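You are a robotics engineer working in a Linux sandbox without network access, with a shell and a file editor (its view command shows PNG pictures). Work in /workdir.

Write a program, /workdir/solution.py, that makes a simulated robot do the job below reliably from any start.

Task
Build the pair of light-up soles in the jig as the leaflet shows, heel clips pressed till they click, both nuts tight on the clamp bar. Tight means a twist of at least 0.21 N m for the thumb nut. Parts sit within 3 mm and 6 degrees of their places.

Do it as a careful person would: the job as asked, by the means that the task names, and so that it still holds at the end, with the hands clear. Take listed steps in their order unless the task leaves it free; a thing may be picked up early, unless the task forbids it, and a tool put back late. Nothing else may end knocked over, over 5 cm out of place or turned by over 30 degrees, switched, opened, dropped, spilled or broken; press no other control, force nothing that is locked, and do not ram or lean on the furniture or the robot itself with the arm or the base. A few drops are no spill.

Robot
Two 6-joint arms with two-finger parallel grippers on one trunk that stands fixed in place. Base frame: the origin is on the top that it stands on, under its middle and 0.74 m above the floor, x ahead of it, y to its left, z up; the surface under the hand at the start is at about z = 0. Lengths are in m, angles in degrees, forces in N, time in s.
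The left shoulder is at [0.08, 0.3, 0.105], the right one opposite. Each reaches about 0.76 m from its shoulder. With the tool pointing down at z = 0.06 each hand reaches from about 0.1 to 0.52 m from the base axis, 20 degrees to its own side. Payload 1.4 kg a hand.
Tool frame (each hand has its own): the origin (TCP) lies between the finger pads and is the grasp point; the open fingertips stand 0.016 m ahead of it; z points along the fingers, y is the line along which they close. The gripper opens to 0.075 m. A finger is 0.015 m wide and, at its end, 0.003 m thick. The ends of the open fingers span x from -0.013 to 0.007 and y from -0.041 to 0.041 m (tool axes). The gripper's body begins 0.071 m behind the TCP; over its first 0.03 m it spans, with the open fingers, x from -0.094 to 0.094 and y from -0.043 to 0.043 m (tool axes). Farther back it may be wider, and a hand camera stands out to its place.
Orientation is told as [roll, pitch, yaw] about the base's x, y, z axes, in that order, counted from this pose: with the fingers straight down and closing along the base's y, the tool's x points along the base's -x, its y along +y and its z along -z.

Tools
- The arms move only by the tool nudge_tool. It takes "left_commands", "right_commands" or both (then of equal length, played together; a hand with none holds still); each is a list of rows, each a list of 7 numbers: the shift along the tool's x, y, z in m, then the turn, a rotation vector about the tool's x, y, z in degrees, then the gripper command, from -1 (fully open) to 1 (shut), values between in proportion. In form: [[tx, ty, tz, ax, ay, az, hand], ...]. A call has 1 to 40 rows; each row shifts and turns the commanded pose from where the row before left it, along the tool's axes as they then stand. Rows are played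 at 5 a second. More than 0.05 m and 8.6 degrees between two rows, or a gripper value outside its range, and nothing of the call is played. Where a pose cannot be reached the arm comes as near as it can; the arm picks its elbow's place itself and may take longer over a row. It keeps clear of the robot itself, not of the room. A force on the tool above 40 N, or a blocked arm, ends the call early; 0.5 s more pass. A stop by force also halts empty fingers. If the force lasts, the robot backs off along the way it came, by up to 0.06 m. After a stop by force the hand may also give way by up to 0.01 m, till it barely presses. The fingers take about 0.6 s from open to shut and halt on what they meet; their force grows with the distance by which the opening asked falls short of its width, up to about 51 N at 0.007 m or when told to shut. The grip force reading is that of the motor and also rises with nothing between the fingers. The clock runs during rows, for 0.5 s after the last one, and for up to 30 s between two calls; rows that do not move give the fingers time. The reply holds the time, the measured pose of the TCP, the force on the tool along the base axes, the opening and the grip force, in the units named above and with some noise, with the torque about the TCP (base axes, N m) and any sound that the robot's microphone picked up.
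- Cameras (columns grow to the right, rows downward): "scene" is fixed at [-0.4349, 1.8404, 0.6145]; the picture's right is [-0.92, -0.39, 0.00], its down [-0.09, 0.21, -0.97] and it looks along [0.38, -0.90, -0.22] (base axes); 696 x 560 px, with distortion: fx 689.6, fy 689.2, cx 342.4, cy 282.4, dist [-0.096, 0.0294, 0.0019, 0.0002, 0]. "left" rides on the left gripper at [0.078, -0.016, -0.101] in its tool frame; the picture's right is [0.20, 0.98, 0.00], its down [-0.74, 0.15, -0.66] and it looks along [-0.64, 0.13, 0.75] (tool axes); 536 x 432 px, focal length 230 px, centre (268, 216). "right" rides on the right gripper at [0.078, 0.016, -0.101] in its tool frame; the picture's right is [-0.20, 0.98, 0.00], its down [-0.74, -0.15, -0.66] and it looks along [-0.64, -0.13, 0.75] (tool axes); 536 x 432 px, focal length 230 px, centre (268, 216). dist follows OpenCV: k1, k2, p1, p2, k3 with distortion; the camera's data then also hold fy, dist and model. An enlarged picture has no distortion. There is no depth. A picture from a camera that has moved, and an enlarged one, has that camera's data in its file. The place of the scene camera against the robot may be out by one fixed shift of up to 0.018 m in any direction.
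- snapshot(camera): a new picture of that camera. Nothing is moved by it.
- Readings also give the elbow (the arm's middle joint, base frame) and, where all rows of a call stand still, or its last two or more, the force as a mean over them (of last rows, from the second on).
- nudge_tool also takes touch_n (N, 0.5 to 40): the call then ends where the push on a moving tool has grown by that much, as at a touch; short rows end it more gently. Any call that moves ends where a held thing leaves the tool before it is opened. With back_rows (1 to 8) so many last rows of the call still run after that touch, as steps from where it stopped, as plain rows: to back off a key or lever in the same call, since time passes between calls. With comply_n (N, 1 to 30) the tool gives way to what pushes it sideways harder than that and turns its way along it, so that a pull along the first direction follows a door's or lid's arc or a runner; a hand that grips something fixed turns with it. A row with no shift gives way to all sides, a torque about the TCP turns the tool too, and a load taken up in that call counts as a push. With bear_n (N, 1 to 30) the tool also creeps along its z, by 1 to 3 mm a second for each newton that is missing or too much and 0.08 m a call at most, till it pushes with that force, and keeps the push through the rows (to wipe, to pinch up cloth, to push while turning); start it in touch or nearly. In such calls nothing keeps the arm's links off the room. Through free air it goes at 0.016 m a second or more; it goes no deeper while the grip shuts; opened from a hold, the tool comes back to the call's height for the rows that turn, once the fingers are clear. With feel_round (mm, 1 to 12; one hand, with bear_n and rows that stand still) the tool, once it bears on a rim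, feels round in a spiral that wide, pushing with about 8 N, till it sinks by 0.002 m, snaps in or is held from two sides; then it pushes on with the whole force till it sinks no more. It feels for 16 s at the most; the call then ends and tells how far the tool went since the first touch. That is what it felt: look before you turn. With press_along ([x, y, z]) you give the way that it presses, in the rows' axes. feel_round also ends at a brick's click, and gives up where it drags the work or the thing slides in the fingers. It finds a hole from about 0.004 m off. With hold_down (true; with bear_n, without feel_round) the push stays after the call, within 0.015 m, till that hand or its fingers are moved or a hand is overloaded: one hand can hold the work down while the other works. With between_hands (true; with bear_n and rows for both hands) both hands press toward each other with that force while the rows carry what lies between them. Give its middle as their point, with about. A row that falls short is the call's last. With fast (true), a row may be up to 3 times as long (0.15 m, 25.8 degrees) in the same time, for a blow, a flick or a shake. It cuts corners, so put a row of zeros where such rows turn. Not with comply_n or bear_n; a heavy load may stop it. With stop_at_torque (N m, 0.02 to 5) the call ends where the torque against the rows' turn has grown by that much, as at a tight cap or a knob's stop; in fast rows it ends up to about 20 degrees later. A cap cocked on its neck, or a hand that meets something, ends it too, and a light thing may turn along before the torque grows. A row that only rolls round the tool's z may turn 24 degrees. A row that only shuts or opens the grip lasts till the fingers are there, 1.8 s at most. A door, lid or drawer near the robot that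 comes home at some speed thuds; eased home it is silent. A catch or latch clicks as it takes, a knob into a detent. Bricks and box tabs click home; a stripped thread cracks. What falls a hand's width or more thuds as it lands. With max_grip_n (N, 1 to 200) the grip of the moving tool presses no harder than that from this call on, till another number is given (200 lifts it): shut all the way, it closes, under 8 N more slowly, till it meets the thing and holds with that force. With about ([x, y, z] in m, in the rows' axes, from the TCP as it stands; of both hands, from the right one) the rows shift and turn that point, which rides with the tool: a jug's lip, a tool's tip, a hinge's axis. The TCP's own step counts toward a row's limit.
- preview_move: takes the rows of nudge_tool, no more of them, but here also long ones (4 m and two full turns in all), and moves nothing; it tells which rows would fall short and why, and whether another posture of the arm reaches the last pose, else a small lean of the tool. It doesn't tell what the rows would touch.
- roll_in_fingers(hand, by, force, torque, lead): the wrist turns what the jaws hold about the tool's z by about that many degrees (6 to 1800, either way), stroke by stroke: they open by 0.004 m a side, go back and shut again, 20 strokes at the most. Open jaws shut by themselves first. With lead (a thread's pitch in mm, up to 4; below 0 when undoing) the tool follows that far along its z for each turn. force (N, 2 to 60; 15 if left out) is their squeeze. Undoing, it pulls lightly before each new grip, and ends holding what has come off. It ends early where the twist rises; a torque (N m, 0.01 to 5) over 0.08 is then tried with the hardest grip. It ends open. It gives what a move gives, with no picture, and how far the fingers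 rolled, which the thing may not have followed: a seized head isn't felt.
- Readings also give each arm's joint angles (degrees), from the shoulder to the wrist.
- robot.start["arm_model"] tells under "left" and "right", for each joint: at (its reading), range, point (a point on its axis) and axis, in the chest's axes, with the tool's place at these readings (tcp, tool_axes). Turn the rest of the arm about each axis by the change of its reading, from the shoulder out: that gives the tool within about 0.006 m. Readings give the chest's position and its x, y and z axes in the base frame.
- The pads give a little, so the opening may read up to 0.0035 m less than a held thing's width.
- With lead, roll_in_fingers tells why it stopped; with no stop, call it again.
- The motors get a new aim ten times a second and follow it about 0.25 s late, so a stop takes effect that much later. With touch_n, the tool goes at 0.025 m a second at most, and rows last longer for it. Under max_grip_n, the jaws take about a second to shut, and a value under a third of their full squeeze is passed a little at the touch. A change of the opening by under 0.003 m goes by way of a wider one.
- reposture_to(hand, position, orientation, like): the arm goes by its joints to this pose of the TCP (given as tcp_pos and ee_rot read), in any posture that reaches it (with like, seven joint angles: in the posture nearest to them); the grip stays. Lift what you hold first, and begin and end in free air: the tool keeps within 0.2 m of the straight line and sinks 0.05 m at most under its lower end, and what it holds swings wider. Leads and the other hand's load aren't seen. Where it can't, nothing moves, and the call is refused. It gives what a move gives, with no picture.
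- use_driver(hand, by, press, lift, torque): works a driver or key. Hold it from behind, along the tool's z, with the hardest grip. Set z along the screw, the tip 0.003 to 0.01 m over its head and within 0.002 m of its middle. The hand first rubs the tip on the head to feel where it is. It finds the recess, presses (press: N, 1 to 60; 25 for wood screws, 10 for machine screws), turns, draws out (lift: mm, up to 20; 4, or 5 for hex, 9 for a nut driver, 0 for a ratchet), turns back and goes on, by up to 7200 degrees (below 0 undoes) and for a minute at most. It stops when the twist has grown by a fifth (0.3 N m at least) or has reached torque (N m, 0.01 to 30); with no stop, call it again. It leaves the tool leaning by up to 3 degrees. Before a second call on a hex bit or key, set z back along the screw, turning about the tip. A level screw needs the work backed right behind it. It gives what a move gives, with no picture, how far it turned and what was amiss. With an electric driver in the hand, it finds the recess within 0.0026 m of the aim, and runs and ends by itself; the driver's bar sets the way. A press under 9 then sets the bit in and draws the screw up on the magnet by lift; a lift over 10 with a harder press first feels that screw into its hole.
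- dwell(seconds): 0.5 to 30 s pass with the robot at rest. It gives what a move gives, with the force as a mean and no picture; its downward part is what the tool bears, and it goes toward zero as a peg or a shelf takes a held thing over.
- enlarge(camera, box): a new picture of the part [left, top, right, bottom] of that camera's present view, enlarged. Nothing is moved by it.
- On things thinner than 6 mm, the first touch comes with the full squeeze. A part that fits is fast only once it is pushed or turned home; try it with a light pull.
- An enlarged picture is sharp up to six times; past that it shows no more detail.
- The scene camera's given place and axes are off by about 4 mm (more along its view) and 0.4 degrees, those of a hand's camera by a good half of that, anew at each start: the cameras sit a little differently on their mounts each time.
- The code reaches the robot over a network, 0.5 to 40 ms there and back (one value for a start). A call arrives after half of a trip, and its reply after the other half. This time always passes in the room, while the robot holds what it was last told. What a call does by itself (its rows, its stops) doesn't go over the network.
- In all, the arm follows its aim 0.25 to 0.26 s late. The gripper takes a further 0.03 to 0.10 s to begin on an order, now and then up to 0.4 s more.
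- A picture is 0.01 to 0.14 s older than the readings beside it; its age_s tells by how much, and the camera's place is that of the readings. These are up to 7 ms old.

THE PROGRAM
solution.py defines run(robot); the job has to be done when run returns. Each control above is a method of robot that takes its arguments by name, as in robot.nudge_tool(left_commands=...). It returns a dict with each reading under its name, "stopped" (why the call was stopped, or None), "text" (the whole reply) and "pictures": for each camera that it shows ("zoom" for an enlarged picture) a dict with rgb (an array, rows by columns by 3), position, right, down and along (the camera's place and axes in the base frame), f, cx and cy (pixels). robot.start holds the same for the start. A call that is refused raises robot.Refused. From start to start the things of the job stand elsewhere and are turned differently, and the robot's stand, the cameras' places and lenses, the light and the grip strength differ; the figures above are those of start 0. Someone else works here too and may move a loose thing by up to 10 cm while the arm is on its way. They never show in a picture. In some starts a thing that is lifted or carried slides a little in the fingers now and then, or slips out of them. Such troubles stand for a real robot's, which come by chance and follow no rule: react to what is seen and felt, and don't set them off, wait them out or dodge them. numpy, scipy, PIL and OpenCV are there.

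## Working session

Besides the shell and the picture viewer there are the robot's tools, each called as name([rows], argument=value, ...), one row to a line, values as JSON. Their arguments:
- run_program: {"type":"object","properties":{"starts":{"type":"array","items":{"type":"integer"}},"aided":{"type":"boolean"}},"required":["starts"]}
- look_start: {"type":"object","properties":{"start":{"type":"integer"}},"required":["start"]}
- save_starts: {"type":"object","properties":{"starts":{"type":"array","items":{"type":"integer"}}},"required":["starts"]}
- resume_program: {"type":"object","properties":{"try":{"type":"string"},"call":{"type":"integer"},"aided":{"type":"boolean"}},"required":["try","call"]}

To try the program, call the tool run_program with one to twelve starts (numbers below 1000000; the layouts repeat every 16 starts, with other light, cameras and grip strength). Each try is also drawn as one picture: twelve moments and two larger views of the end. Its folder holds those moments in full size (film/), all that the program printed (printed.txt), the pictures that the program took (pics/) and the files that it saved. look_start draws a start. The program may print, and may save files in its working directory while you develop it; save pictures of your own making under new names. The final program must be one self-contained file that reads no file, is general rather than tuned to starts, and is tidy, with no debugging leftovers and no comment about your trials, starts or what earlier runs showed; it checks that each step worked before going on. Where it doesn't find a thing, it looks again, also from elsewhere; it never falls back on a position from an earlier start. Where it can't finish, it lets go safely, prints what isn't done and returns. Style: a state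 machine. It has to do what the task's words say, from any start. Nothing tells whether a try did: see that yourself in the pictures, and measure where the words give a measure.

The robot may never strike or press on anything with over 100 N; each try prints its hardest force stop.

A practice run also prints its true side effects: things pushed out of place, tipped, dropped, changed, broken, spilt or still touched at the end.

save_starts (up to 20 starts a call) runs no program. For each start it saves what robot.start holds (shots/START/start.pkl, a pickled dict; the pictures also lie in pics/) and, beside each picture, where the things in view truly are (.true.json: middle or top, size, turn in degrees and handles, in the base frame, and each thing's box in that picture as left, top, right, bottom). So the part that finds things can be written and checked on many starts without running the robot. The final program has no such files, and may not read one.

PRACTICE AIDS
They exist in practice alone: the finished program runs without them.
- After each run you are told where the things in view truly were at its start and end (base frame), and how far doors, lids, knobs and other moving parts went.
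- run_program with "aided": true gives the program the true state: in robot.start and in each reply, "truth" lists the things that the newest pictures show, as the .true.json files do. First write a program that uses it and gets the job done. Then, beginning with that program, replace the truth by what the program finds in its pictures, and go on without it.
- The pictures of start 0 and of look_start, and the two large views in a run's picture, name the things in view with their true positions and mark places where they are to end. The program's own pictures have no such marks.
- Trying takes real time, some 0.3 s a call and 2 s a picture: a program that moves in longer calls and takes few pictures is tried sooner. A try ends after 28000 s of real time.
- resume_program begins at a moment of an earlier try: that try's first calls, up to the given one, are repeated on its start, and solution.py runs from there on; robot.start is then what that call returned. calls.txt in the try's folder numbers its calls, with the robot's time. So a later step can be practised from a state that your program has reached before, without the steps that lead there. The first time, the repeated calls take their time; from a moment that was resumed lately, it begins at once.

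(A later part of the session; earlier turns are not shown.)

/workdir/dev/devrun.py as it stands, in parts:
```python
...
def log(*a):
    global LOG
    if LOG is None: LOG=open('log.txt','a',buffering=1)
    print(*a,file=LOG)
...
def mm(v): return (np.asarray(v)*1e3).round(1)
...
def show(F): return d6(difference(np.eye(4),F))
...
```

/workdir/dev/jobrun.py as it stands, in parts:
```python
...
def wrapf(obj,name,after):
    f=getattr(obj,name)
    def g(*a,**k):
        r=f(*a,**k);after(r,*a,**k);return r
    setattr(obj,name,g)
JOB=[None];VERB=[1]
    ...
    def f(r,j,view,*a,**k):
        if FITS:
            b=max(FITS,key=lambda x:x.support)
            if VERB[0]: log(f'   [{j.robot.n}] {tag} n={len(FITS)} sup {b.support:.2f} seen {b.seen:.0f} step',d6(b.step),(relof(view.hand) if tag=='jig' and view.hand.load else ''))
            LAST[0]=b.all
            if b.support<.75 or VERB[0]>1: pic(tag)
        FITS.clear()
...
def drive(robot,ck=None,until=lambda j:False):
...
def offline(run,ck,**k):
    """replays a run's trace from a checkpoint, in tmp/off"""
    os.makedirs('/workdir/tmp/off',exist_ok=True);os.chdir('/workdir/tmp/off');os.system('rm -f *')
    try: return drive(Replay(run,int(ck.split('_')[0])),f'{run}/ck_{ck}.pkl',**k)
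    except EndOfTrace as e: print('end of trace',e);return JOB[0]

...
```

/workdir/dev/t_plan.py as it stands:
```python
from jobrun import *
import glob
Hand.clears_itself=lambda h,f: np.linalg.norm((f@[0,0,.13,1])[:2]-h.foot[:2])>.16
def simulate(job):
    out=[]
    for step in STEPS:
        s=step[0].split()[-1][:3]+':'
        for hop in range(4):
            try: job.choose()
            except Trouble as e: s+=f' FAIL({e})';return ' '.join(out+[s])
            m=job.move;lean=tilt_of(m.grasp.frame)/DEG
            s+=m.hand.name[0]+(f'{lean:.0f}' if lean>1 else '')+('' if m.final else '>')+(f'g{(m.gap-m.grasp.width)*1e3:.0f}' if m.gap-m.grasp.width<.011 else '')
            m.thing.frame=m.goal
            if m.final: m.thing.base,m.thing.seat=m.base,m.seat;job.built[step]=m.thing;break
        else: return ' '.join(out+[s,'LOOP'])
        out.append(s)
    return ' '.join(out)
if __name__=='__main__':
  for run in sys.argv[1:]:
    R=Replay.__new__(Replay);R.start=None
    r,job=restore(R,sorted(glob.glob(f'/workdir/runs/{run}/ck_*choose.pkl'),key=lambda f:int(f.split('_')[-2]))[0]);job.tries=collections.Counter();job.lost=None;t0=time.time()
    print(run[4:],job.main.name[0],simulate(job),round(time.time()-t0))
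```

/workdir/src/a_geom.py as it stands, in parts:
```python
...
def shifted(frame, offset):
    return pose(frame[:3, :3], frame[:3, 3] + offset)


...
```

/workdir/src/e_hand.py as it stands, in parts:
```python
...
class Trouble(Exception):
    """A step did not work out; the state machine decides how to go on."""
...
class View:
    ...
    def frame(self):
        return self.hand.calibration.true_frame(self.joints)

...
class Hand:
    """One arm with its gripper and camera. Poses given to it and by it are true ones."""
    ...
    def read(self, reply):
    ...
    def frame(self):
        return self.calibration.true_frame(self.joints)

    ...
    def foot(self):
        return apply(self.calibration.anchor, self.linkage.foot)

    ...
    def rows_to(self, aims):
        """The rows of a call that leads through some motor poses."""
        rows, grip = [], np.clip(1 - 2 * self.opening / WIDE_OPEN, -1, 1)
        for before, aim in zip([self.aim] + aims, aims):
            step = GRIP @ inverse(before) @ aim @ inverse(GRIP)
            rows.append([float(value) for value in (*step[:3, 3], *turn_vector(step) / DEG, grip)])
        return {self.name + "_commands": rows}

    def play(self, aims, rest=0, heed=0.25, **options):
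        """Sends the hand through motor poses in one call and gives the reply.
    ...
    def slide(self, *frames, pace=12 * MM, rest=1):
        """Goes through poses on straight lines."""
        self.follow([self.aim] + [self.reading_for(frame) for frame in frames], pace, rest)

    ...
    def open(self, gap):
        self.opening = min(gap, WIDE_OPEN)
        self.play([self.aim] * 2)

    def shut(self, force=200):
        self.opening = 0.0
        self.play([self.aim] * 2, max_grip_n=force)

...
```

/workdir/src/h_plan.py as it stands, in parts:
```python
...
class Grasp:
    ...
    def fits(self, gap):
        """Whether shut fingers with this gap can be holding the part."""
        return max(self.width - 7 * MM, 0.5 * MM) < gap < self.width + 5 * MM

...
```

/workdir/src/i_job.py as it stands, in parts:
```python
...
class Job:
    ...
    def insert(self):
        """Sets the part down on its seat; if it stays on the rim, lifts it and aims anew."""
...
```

View /workdir/tmp/a.png

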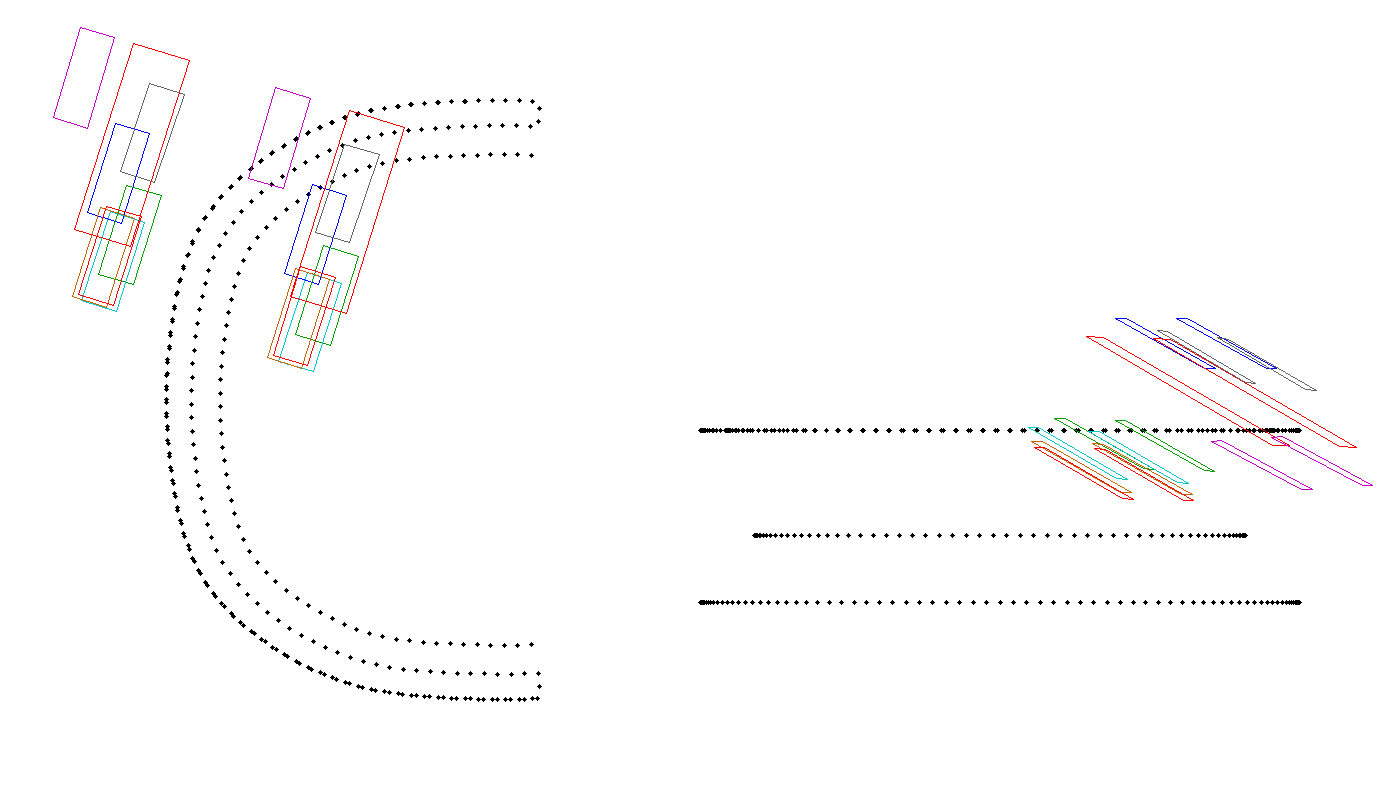

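```bash
cd /workdir; ls runs | tr '\n' ' '; cd dev; timeout 550 python3 t_plan.py 030_start68 030_start69 030_start70 030_start71 030_start72 030_start73 030_start74 030_start75 027_start60 027_start61 027_start62 027_start63 028_start64 028_start65 028_start66 028_start67
```

```text
002_start1 003_start4 004_start4 005_start1 005_start16 005_start4 007_start4 007_start7 008_start0 008_start11 008_start14 008_start5 008_start6 008_start9 009_start0 010_start0 011_start0 012_start0 013_start0 013_start6 013_start9 014_start0 015_start0 016_start0 017_start0 018_start0 019_start0 020_start0 021_start0 022_start33 022_start34 022_start35 022_start36 022_start37 022_start38 022_start39 022_start40 023_start41 023_start42 023_start43 023_start44 023_start45 023_start46 023_start47 023_start48 023_start51 023_start54 024_start33 024_start35 024_start37 024_start41 024_start42 024_start43 024_start48 024_start54 025_start48 026_start41 027_start56 027_start57 027_start58 027_start59 027_start60 027_start61 027_start62 027_start63 028_start64 028_start65 028_start66 028_start67 029_start64 029_start65 030_start68 030_start69 030_start70 030_start71 030_start72 030_start73 030_start74 030_start75 start68 r out:r out:r mid:l>r mid:r mod:l>r mod:r pad:l>r pad:r sha:l>r sha:r cli:l>rg8 cli:r>rg8 ins:l10>r ins:r bar:r nut:l>r nut:r 23
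start69 l out:l out:l mid:l mid:l mod:l28>l mod:r>l pad:l pad:r>l sha:l sha:l cli:l36>lg8 cli:r>lg8 ins:l ins:r20>l bar:l nut:l nut:l 15
start70 l out:l out:l mid:l>l mid:l mod:l28>l mod:r>l pad:l12>l pad:r>l sha:l sha:l cli:l28>lg8 cli:r>lg8 ins:l ins:r>l bar:l nut:l nut:r>l 15
start71 r out:r out:r mid:r>r mid:r mod:r mod:r pad:l>r pad:r sha:l>r sha:r cli:r>rg8 cli:l>rg8 ins:l>r ins:r bar:r nut:l20>r nut:r 12
start72 r out:r>r out:r mid:r mid:r mod:l>r mod:r8>r pad:r pad:r sha:l>r sha:r cli:l>rg8 cli:rg8 ins:l>r ins:r bar:r nut:r nut:l>r 16
start73 r out:r>r out:r mid:r>r mid:r mod:r mod:l>r pad:l10>r pad:r sha:l>r sha:r cli:l>rg8 cli:r>rg8 ins:l>r ins:r bar:r nut:l40>r nut:r 16
start74 r out:r out:r mid:l>r mid:r mod:l10>r mod:r20>r pad:l>r pad:r sha:l>r sha:r cli:l>rg8 cli:r>rg8 ins:l>r ins:r bar:r nut:l>r nut:r 18
start75 l out:l out:l mid:l mid:l mod:l mod:l40>l pad:l pad:l20>l sha:l sha:l cli:l28>lg8 cli:r>lg8 ins:l>l ins:r>l bar:l nut:l nut:r10>l 12
start60 r out:r out:r mid:l>r mid:r mod:l8>r mod:r16>r pad:l>r pad:r sha:l>r sha:r cli:l12>rg8 cli:rg8 ins:l>r ins:r bar:r nut:r nut:l>r 19
start61 r out:r out:r mid:r>r mid:r mod:r mod:r pad:l>r pad:r sha:r sha:r cli:l>rg8 cli:r12>rg8 ins:l>r ins:r bar:r nut:l>r nut:r 13
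start62 r out:r out:l>r mid:l8>r mid:r mod:l>r mod:r12>r pad:r pad:l>r sha:l>r sha:r cli:l>rg8 cli:r>rg8 ins:l10>r ins:r bar:r nut:r nut:r 15
start63 r out:r out:r mid:l>r mid:r mod:r mod:l>r pad:l>r pad:r sha:l>r sha:r cli:r8>rg8 cli:l>rg8 ins:l28>r ins:r bar:r nut:l>r nut:r 15
start64 r out:r out:r mid:l>r mid:r mod:l8>r mod:r10>r pad:l>r pad:r8>r sha:l>r sha:r cli:r>rg8 cli:l24>rg8 ins:l>r ins:r bar:r nut:l>r nut:r 22
start65 l out:l out:l mid:l mid:l mod:l mod:l8>l pad:l pad:l40>l sha:l sha:l cli:l32>lg8 cli:r>lg8 ins:l ins:r10>l bar:l nut:l nut:l 7
start66 l out:l out:l mid:l mid:l>l mod:l mod:l12>l pad:l pad:r16>l sha:l sha:r>l cli:l20>lg8 cli:r>lg8 ins:l ins:l bar:l nut:l20>l nut:l 20
start67 r out:r out:r mid:r mid:r mod:l>r mod:r pad:l16>r pad:r sha:l>r sha:r cli:l>rg8 cli:rg8 ins:l20>r ins:r bar:r nut:l>r nut:r 14
```

```bash
cd /workdir; cat > tmp/t8.py <<'EOF'
import sys; sys.path.insert(0,'/workdir/dev')
from jobrun import *
Hand.clears_itself=lambda h,f: np.linalg.norm((f@[0,0,.13,1])[:2]-h.foot[:2])>.16
wrapf(base,'recognise',lambda r,v,name,c,l,lev,*a,**k:print('  rec',lev,r and (r[0].side,round(r[1].support,2),show(v.frame@r[2]))))
j=offline('030_start69','582_search',until=lambda j:j.state=='approach')
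m=j.move;print(j.robot.n,show(m.thing.frame),m.thing.lies_level,m.hand.name,show(m.grasp.frame),show(m.grip_frame),m.gap,m.slack,show(m.goal))
EOF
time python3 tmp/t8.py
```

```text
  rec 0.0 (1, np.float64(0.93), array([ 200.32, -130.19,    2.12,    1.19,   -0.57,   23.55]))
  rec 0.018000000000000002 (1, np.float64(0.96), array([ 197.63, -130.37,    8.1 ,   14.1 ,    1.25,   22.53]))
  rec 0.036000000000000004 (1, np.float64(0.96), array([ 197.37, -130.42,    8.78,   14.76,    1.41,   22.45]))
  rec 0.0 (-1, np.float64(0.96), array([ 197.33, -130.19,    9.4 ,  -19.05,   -5.24,   20.1 ]))
  rec 0.018000000000000002 (-1, np.float64(0.97), array([ 197.33, -130.2 ,    9.43,  -19.07,   -5.22,   20.11]))
  rec 0.036000000000000004 None
  rec 0.036000000000000004 None
588 [ 197.33 -130.2     9.43  -19.07   -5.22   20.11] False left [-18.    -1.06   0.     0.     0.     0.  ] [ 180.83 -137.47    4.7    -6.6    -1.81   20.29] 0.06829581800135463 0.009000000000000001 [284.  36.   0.   0.   0.   0.]
real	0m19.886s
user	0m18.897s
sys	0m0.594s
```

```bash
cd /workdir; cat > dev/x_drop.py <<'EOF'
from jobrun import *
P=[0.5]
def run(robot):
    seed=int(abs(robot.start['left_tcp_pos'][0]*1e4+robot.start['right_tcp_pos'][2]*1e5+robot.start['left_ft_force'][0]*1e3));rng=np.random.default_rng(seed)
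    done=set();seen=set();play=Hand.play
    def drop(h,aims,rest=0,**o):
        j=JOB[0]
        if h.load is not None and j.state in('fit','ferry') and len(aims)>=8 and not o and j.move not in seen:
            seen.add(j.move)
            if j.step not in done and rng.random()<P[0]:
                done.add(j.step);k=int(rng.integers(1,min(18,len(aims)-2)))
                rows=h.rows_to(aims[:k+2]);key=h.name+'_commands'
                for r in rows[key][k-1:]: r[6]=float(max(-1,1-2*(h.gap+.012)/WIDE_OPEN))
                h.read(h.robot.nudge_tool(**rows));h.aim=aims[k+1]
                play(h,[h.aim]*2)
                log('   INJ',j.step,'row',k,'at',show(h.frame@h.hold),'gap',mm(h.gap))
                if j.move.grasp.fits(h.gap): log('   (still held)');h.open(h.gap+.012);h.slide(shifted(h.frame,.02*UP));h.shut()
                raise Trouble(f'injected drop {j.step}')
        return play(h,aims,rest,**o)
    Hand.play=drop
    base.print=lambda *a:(log('!!',*a),None if 'injected' in a[0] else print(*a))
    drive(robot)
EOF
cat > solution.py <<'EOF'
import sys
sys.path.insert(0,'/workdir/dev')
from x_drop import run
EOF
```

```text
(no output)
```

run_program(starts=[76,77,78,79])

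```text
start 76: the program ran to its end; ended at 1884 s after 1150 calls; force stops 1, the hardest at 40 N; side effects: none; picture: runs/031_start76/film.png
truly, at the start (base frame, m): lilac outsole middle [0.305, -0.354, 0.006], turned -86.0 degrees; white midsole middle [0.283, 0.16, 0.012], turned -84.0 degrees; light module middle [0.47, 0.041, 0.006], turned 6.0 degrees; arch shank middle [0.432, 0.095, 0.006], turned -73.0 degrees; gel pad middle [0.461, 0.162, 0.006], turned 5.0 degrees; pink insole middle [0.327, 0.284, 0.02], turned -108.0 degrees; lilac outsole middle [0.29, 0.057, 0.006], turned -92.0 degrees; white midsole middle [0.228, -0.454, 0.012], turned -86.0 degrees; light module middle [0.508, -0.615, 0.006], turned -50.0 degrees; arch shank middle [0.511, -0.344, 0.006], turned -57.0 degrees; gel pad middle [0.451, -0.497, 0.006], turned -129.0 degrees; pink insole middle [0.252, -0.594, 0.02], turned -102.0 degrees; clamp bar middle [0.492, -0.156, 0.006], turned -101.0 degrees; heel clip middle [0.556, 0.248, 0.01], turned 81.0 degrees; thumb nut middle [0.459, 0.325, 0.008], turned -175.0 degrees; heel clip middle [0.381, -0.617, 0.01], turned -89.0 degrees
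truly, at the end (base frame, m): lilac outsole middle [0.331, -0.205, 0.018], turned -90.0 degrees; white midsole middle [0.331, -0.204, 0.027], turned -90.0 degrees; pink insole middle [0.331, -0.204, 0.038], turned -90.0 degrees; clamp bar middle [0.366, -0.15, 0.046], turned -90.0 degrees; thumb nut middle [0.365, -0.272, 0.06], turned 141.0 degrees; heel clip middle [0.265, -0.203, 0.038], turned -91.0 degrees; insole rest middle [0.252, -0.593, 0.009], turned -102.0 degrees; insole rest middle [0.327, 0.283, 0.009], turned -108.0 degrees
grip: the fingers missed the outsole
grip: the fingers did not get down beside the light module
Both soles are built and clamped.

start 77: the program ran to its end; ended at 682 s after 378 calls; force stops 0; side effects: none; picture: runs/031_start77/film.png
truly, at the start (base frame, m): lilac outsole middle [0.255, -0.354, 0.006], turned -86.0 degrees; white midsole middle [0.233, 0.161, 0.012], turned -89.0 degrees; light module middle [0.434, 0.042, 0.006], turned 67.0 degrees; arch shank middle [0.437, -0.012, 0.006], turned -78.0 degrees; gel pad middle [0.385, 0.178, 0.006], turned -58.0 degrees; pink insole middle [0.247, 0.288, 0.02], turned -87.0 degrees; lilac outsole middle [0.255, 0.054, 0.006], turned -93.0 degrees; white midsole middle [0.233, -0.452, 0.012], turned -90.0 degrees; light module middle [0.485, -0.432, 0.006], turned -54.0 degrees; arch shank middle [0.428, -0.386, 0.006], turned -82.0 degrees; gel pad middle [0.353, -0.609, 0.006], turned -77.0 degrees; pink insole middle [0.16, -0.559, 0.02], turned -87.0 degrees; clamp bar middle [0.421, -0.217, 0.006], turned -92.0 degrees; heel clip middle [0.396, 0.318, 0.01], turned -121.0 degrees; thumb nut middle [0.468, 0.128, 0.008], turned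 -142.0 degrees; heel clip middle [0.49, -0.594, 0.01], turned 44.0 degrees
truly, at the end (base frame, m): lilac outsole middle [0.293, -0.292, 0.037], turned -110.0 degrees; white midsole middle [0.233, 0.161, 0.012], turned -89.0 degrees; light module middle [0.434, 0.042, 0.006], turned 67.0 degrees; arch shank middle [0.437, -0.012, 0.006], turned -78.0 degrees; gel pad middle [0.385, 0.178, 0.006], turned -58.0 degrees; pink insole middle [0.247, 0.288, 0.02], turned -87.0 degrees; lilac outsole middle [0.255, 0.054, 0.006], turned -93.0 degrees; white midsole middle [0.233, -0.452, 0.012], turned -90.0 degrees; light module middle [0.485, -0.432, 0.006], turned -54.0 degrees; arch shank middle [0.428, -0.386, 0.006], turned -82.0 degrees; gel pad middle [0.353, -0.609, 0.006], turned -77.0 degrees; pink insole middle [0.16, -0.559, 0.02], turned -87.0 degrees; clamp bar middle [0.421, -0.217, 0.006], turned -92.0 degrees; heel clip middle [0.396, 0.318, 0.01], turned -121.0 degrees; thumb nut middle [0.468, 0.128, 0.008], turned -142.0 degrees; heel clip middle [0.49, -0.594, 0.01], turned 44.0 degrees
search: the outsole is nowhere to be seen
search: the outsole is nowhere to be seen
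Not done: left outsole, right outsole, left midsole, right midsole, left light module, right light module, left gel pad, right gel pad, left arch shank, right arch shank, left heel clip, right heel clip, left insole, right insole, clamp bar, left thumb nut, right thumb nut

start 78: the program ran to its end; ended at 1157 s after 669 calls; force stops 0; side effects: none; picture: runs/031_start78/film.png
truly, at the start (base frame, m): lilac outsole middle [0.255, -0.354, 0.006], turned -86.0 degrees; white midsole middle [0.529, 0.162, 0.012], turned 0.0 degrees; light module middle [0.423, 0.155, 0.006], turned -120.0 degrees; arch shank middle [0.428, 0.102, 0.006], turned -108.0 degrees; gel pad middle [0.4, 0.228, 0.006], turned 22.0 degrees; pink insole middle [0.224, 0.268, 0.02], turned -66.0 degrees; lilac outsole middle [0.273, 0.105, 0.006], turned 132.0 degrees; white midsole middle [0.254, -0.459, 0.012], turned -95.0 degrees; light module middle [0.478, -0.421, 0.006], turned -57.0 degrees; arch shank middle [0.419, -0.43, 0.006], turned -79.0 degrees; gel pad middle [0.406, -0.347, 0.006], turned -6.0 degrees; pink insole middle [0.249, -0.575, 0.02], turned -108.0 degrees; clamp bar middle [0.428, -0.136, 0.006], turned -87.0 degrees; heel clip middle [0.441, 0.295, 0.01], turned 8.0 degrees; thumb nut middle [0.405, 0.045, 0.008], turned 158.0 degrees; heel clip middle [0.468, -0.561, 0.01], turned -103.0 degrees
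truly, at the end (base frame, m): lilac outsole middle [0.281, -0.095, 0.018], turned -90.0 degrees; white midsole middle [0.281, -0.095, 0.027], turned -91.0 degrees; light module middle [0.226, -0.094, 0.029], turned -91.0 degrees; arch shank middle [0.24, -0.08, 0.041], turned -155.0 degrees; gel pad middle [0.322, -0.205, 0.029], turned -91.0 degrees; pink insole middle [0.224, 0.268, 0.02], turned -66.0 degrees; lilac outsole middle [0.281, -0.205, 0.018], turned -90.0 degrees; white midsole middle [0.281, -0.205, 0.027], turned -90.0 degrees; light module middle [0.227, -0.204, 0.029], turned -90.0 degrees; arch shank middle [0.419, -0.43, 0.006], turned -79.0 degrees; pink insole middle [0.249, -0.575, 0.02], turned -108.0 degrees; clamp bar middle [0.428, -0.136, 0.006], turned -87.0 degrees; heel clip middle [0.441, 0.295, 0.01], turned 8.0 degrees; thumb nut middle [0.405, 0.045, 0.008], turned 158.0 degrees; heel clip middle [0.468, -0.561, 0.01], turned -103.0 degrees; thumb nut middle [0.442, -0.486, 0.008], turned 168.0 degrees
grip: the fingers missed the arch shank
grip: the fingers missed the arch shank
grip: the fingers missed the arch shank
grip: the fingers missed the arch shank
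Not done: left arch shank, right arch shank, left heel clip, right heel clip, left insole, right insole, clamp bar, left thumb nut, right thumb nut

start 79: the program ran to its end; ended at 1064 s after 719 calls; force stops 0; side effects: none; picture: runs/031_start79/film.png
truly, at the start (base frame, m): lilac outsole middle [0.255, -0.354, 0.006], turned -86.0 degrees; white midsole middle [0.194, 0.171, 0.012], turned -95.0 degrees; light module middle [0.332, 0.219, 0.006], turned -146.0 degrees; arch shank middle [0.38, 0.1, 0.006], turned -66.0 degrees; gel pad middle [0.421, 0.166, 0.006], turned -107.0 degrees; pink insole middle [0.199, 0.272, 0.02], turned -89.0 degrees; lilac outsole middle [0.255, 0.054, 0.006], turned -93.0 degrees; white midsole middle [0.25, -0.457, 0.012], turned -88.0 degrees; light module middle [0.383, -0.347, 0.006], turned -94.0 degrees; arch shank middle [0.405, -0.459, 0.006], turned -103.0 degrees; gel pad middle [0.402, -0.536, 0.006], turned 152.0 degrees; pink insole middle [0.255, -0.556, 0.02], turned -90.0 degrees; clamp bar middle [0.449, -0.179, 0.006], turned -83.0 degrees; heel clip middle [0.389, 0.391, 0.01], turned 13.0 degrees; thumb nut middle [0.527, 0.3, 0.008], turned -91.0 degrees; heel clip middle [0.517, -0.476, 0.01], turned 89.0 degrees
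truly, at the end (base frame, m): lilac outsole middle [0.279, -0.096, 0.018], turned -90.0 degrees; white midsole middle [0.279, -0.096, 0.027], turned -90.0 degrees; light module middle [0.225, -0.202, 0.029], turned -90.0 degrees; arch shank middle [0.265, -0.097, 0.029], turned -90.0 degrees; gel pad middle [0.318, -0.096, 0.029], turned 90.0 degrees; pink insole middle [0.199, 0.272, 0.02], turned -89.0 degrees; lilac outsole middle [0.279, -0.204, 0.018], turned -90.0 degrees; white midsole middle [0.279, -0.203, 0.027], turned -90.0 degrees; light module middle [0.223, -0.097, 0.029], turned -89.0 degrees; gel pad middle [0.319, -0.202, 0.029], turned -90.0 degrees; pink insole middle [0.255, -0.556, 0.02], turned -90.0 degrees; clamp bar middle [0.449, -0.179, 0.006], turned -83.0 degrees; heel clip middle [0.389, 0.391, 0.01], turned 13.0 degrees; heel clip middle [0.517, -0.476, 0.01], turned 89.0 degrees; thumb nut middle [0.256, -0.632, 0.008], turned -84.0 degrees; insole rest middle [0.255, -0.555, 0.009], turned -90.0 degrees
fit: the midsole does not sit right in the fingers
ferry: the left arm was stopped: stopped in row 27 (left hand): the held thing left the tool; the commanded pose is now the measured one
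grip: the fingers missed the arch shank
grip: the fingers missed the arch shank
grip: the fingers missed the arch shank
grip: the fingers missed the arch shank
grip: the fingers missed the arch shank
grip: the fingers missed the arch shank
Not done: right arch shank, left heel clip, right heel clip, left insole, right insole, clamp bar, left thumb nut, right thumb nut
```

```bash
cd /workdir; for r in 031_start76 031_start77 031_start78 031_start79; do echo "### $r"; awk '/INJ/{print; f=1} /^== approach/{if(f){print "      " $0; f=0}} /^!!/{if($0 !~ /injected/){print; f=1}}' runs/$r/log.txt | sed 's/  */ /g' | cut -c1-215; done
```

```text
### 031_start76
!! grip: the fingers missed the outsole
 == approach ('outsole', 1) [120] t=207 right final thing [ 290.37 -345.89 0. 0. 0. 4.81] grasp [-18. 1.06 3. 0. 0. 0. ] gap 75.0
 INJ ('outsole', 1) row 6 at [ 272.63 -299.23 85.67 0.13 0.18 24.75] gap 0.0
 == approach ('outsole', 1) [178] t=244 right [140. -76. 90.] thing [ 261.6 -369.11 0. 0. 0. 3.33] grasp [-18. 29.22 5.5 0. 0. 0. ] gap 20.6
 INJ ('midsole', 1) row 10 at [287.1 -88.7 65.04 0.24 -0.12 -2.35] gap 0.0
 == approach ('midsole', 1) [281] t=412 right [284. 84. -15.] thing [219.47 -47.7 19.28 -13.11 -3.1 8.69] grasp [-18. 1.06 10. 0. 0. 0. ] gap 75.0
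 INJ ('midsole', -1) row 10 at [ 314.95 -287.78 87.21 0.18 -0.07 -1.43] gap 0.0
 == approach ('midsole', -1) [333] t=497 right final thing [ 296.43 -358.61 0. 0. 0. -2.79] grasp [-18. -1.06 10. 0. 0. 0. ] gap 75.0
 INJ ('light module', -1) row 5 at [ 507.48 -516.09 93.91 -3.81 -2.22 55.28] gap 0.2
 == approach ('light module', -1) [420] t=651 right [ 316. 52. -165.] thing [ 504.75 -612.39 0. 0. 0. 56.93] grasp [ 0. 0. 5.5 -15.69 -15.69 -89. ] gap 49.8
!! grip: the fingers did not get down beside the light module
 == approach ('light module', -1) [435] t=674 right [316. 52. 180.] thing [ 504.24 -612.85 0. 0. 0. 57.07] grasp [ 0. 0. 5.5 -17.43 -14.63 -98.87] gap 52.0
 INJ ('arch shank', 1) row 1 at [384.64 82.15 44.47 0.57 0.6 20.9 ] gap 0.1
 == approach ('arch shank', 1) [586] t=926 left [316. 52. 30.] thing [410.97 101.16 0. 0. 0. 15.85] grasp [0. 0. 5.5 0. 0. 0. ] gap 35.9
 INJ ('heel clip', 1) row 2 at [502.87 217.85 50.55 1.59 -0.25 163.51] gap 0.0
 == approach ('heel clip', 1) [665] t=1050 left [316. 68. 150.] thing [519. 259.07 0. 0. 0. 169.51] grasp [ 6.55 31.39 11. -12.12 -0.66 -173.32] gap 20.8
 INJ ('heel clip', -1) row 10 at [ 298.63 -409.61 50.12 -0.71 -1.29 0.68] gap 0.0
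 == approach ('heel clip', -1) [734] t=1168 right final thing [ 280.22 -478.19 0. 0. 0. -7.57] grasp [12. 0. 7. 0. 0. 0.] gap 75.0
 INJ ('insole', 1) row 1 at [316.24 68.94 74.05 2.23 -1.57 0.52] gap 0.2
 == approach ('insole', 1) [799] t=1274 right final thing [314.83 66.07 0. 0. 0. 0.94] grasp [-18. 1.06 0. 0. 0. 0. ] gap 68.3
 INJ ('clamp bar', 0) row 5 at [ 369.49 -139.03 86.06 0.11 0.3 88.36] gap 0.0
 == approach ('clamp bar', 0) [864] t=1377 right final thing [ 447.36 -145.49 0. 0. 0. 96. ] grasp [-56. 0. 3. 0. 0. 0.] gap 45.9
 INJ ('thumb nut', -1) row 7 at [393.93 156.27 46.6 -0.16 0.47 8.91] gap 0.0
 == approach ('thumb nut', -1) [1040] t=1673 left [316. 52. -45.] thing [424.34 234.09 0. 0. 0. -0.42] grasp [ 0. 0. 5.5 0. 0. 40. ] gap 47.1
!! Both soles are built and clamped.
### 031_start77
 INJ ('outsole', 1) row 8 at [ 304.98 -191.94 88.09 -0.19 0.02 1.82] gap 0.2
!! search: the outsole is nowhere to be seen
!! search: the outsole is nowhere to be seen
!! Not done: left outsole, right outsole, left midsole, right midsole, left light module, right light module, left gel pad, right gel pad, left arch shank, right arch shank, left heel clip, right heel clip, left ins
### 031_start78
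 INJ ('outsole', 1) row 7 at [ 256.51 -287.85 98.82 -0.05 0.05 5.89] gap 0.0
 == approach ('outsole', 1) [132] t=223 right final thing [ 235.34 -350.04 0. 0. 0. 0.32] grasp [-18. 1.06 3. 0. 0. 0. ] gap 75.0
 INJ ('midsole', 1) row 10 at [282.43 1.15 91.22 -0.24 0.75 115.52] gap 0.3
 == approach ('midsole', 1) [240] t=429 right [268. 68. 165.] thing [286.13 16.55 7.73 -0.65 16.26 170.95] grasp [-52. -0.03 10. 0. 0. 180. ] gap 75.0
 INJ ('light module', 1) row 1 at [ 264.66 19.3 55.76 -0.62 -0.57 -156.55] gap 0.1
 == approach ('light module', 1) [344] t=615 right final thing [267.81 50.33 0. 0. 0. 30.23] grasp [0. 0. 5.5 0. 0. 0. ] gap 45.8
 INJ ('light module', -1) row 10 at [ 356.77 -281.78 62.67 0.79 1.37 56.95] gap 0.0
 == approach ('light module', -1) [387] t=683 right final thing [ 347.09 -346.63 0. 0. 0. 35.63] grasp [0. 0. 5.5 0. 0. 0. ] gap 45.8
 INJ ('gel pad', -1) row 8 at [259.64 -95.49 67.26 -0.25 0. 0.22] gap 0.1
 == approach ('gel pad', -1) [473] t=820 right final thing [220.97 -37.37 13.81 -0.05 -1.02 1.39] grasp [ 0. 0. 5.5 0. 0. 90. ] gap 51.6
 INJ ('arch shank', 1) row 16 at [234.82 -95.05 65.73 -0.08 0.85 97.79] gap 0.0
 == approach ('arch shank', 1) [606] t=1025 right [284. 36. 0.] thing [ 483.37 -268.38 36.11 0.32 -0.23 21.99] grasp [ 0. 0. 6.59 -8.38 -47.5 -18.81] gap 40.9
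!! grip: the fingers missed the arch shank
 == approach ('arch shank', 1) [630] t=1093 right [268. 36. 15.] thing [ 476.98 -262.06 40.7 -1.15 -9.34 0.8 ] grasp [ 0. 0. 5.5 -1.05 -11.97 -9.96] gap 38.0
!! grip: the fingers missed the arch shank
 == approach ('arch shank', 1) [641] t=1110 right [268. 36. 15.] thing [ 479.08 -262.21 39.75 -6.7 -21.27 -4.92] grasp [ 0. 0. 5.5 0.7 -7.98 9.98] gap 38.0
!! grip: the fingers missed the arch shank
 == approach ('arch shank', 1) [652] t=1127 right [268. 36. 165.] thing [ 478.46 -262.43 40.5 -2.48 -22.53 -0.35] grasp [ 0. 0. 5.5 0. -8. 0. ] gap 35.9
!! grip: the fingers missed the arch shank
 == approach ('arch shank', 1) [662] t=1143 right [268. 36. -15.] thing [ 478.75 -263.53 41.42 -3.89 -22.8 -1.03] grasp [ 0. 0. 5.5 3.49 -19.8 19.8 ] gap 40.9
!! Not done: left arch shank, right arch shank, left heel clip, right heel clip, left insole, right insole, clamp bar, left thumb nut, right thumb nut
### 031_start79
 INJ ('midsole', 1) row 5 at [209.61 65.83 46.29 0.09 0.02 21.82] gap 0.1
 == approach ('midsole', 1) [217] t=283 right final thing [213.69 115.85 0. 0. 0. 9.07] grasp [-18. 1.06 10. 0. 0. 0. ] gap 75.0
!! fit: the midsole does not sit right in the fingers
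 == approach ('midsole', 1) [236] t=329 right final thing [205.34 37.8 0. 0. 0. 29.84] grasp [-18. 1.06 10. 0. 0. 0. ] gap 75.0
 INJ ('light module', -1) row 3 at [342.85 130.29 46.42 0.09 0.05 108.66] gap 0.0
 == approach ('light module', -1) [335] t=463 left [300. 36. 180.] thing [351.14 193.77 0. 0. 0. 120.94] grasp [ 0. 0. 5.5 0. 0. 180. ] gap 45.8
!! ferry: the left arm was stopped: stopped in row 27 (left hand): the held thing left the tool; the commanded pose is now the measured one
 == approach ('gel pad', 1) [391] t=562 right final thing [298.67 52.39 0. 0. 0. 103.74] grasp [ 0. 0. 5.5 -0. -0. -90. ] gap 51.6
 INJ ('arch shank', 1) row 1 at [379.56 78.28 43.16 0.51 0.48 16.52] gap 0.0
 == approach ('arch shank', 1) [508] t=734 left [300. 36. -15.] thing [393.03 88.75 0. 0. 0. 22.41] grasp [0. 0. 5.5 0. 0. 0. ] gap 35.9
 INJ ('arch shank', -1) row 14 at [ 283.75 -209.87 67.73 0.31 -0.15 179.12] gap 0.0
 == approach ('arch shank', -1) [577] t=843 right [300. 36. -15.] thing [ 536.65 -241.84 17.65 0.02 0.01 2.89] grasp [ 0. 0. 6.04 0. -40. 0. ] gap 35.9
!! grip: the fingers missed the arch shank
 == approach ('arch shank', -1) [659] t=971 right [300. 36. -15.] thing [ 279.88 -208.85 33.23 -3.9 22.47 -1.56] grasp [ 0. 0. 5.5 0. 0. 10. ] gap 38.0
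!! grip: the fingers missed the arch shank
 == approach ('arch shank', -1) [667] t=984 right [300. 36. 165.] thing [ 279.6 -209.22 34.7 -2.09 23.7 -1.28] grasp [ 0. 0. 5.5 0. 0. -10. ] gap 38.0
!! grip: the fingers missed the arch shank
 == approach ('arch shank', -1) [682] t=1008 right [300. 36. -15.] thing [ 280.73 -210.35 32.33 -8.14 22.18 -3.18] grasp [ 0. 0. 5.5 0. 0. 20. ] gap 40.9
!! grip: the fingers missed the arch shank
 == approach ('arch shank', -1) [694] t=1028 right [300. 36. 15.] thing [ 280.31 -209.5 31.97 -0.1 21.12 -1.03] grasp [0. 0. 5.5 0. 0. 0. ] gap 35.9
!! grip: the fingers missed the arch shank
 == approach ('arch shank', -1) [706] t=1041 right [300. 36. -15.] thing [ 280.89 -210.83 33.54 -4.89 22.43 -1.4 ] grasp [ 0. 0. 5.5 0. 0. 30. ] gap 38.4
!! grip: the fingers missed the arch shank
!! Not done: right arch shank, left heel clip, right heel clip, left insole, right insole, clamp bar, left thumb nut, right thumb nut
```

```bash
cd /workdir; ls; wc -l src/*.py; ls bak; cat solution.py; cat dev/sol_dev.py
```

```text
bak
dev
pics
runs
shots
solution.py
src
start0
tmp
   116 src/a_geom.py
   419 src/b_vision.py
   157 src/c_models.py
   179 src/d_arm.py
   304 src/e_hand.py
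   167 src/f_scene.py
    97 src/g_bench.py
   232 src/h_plan.py
   578 src/i_job.py
  2249 total
src1
src2
src3
src4
import sys
sys.path.insert(0,'/workdir/dev')
from x_drop import run
import sys
sys.path.insert(0,'/workdir/dev')
from jobrun import *
def run(robot):
    drive(robot)
```

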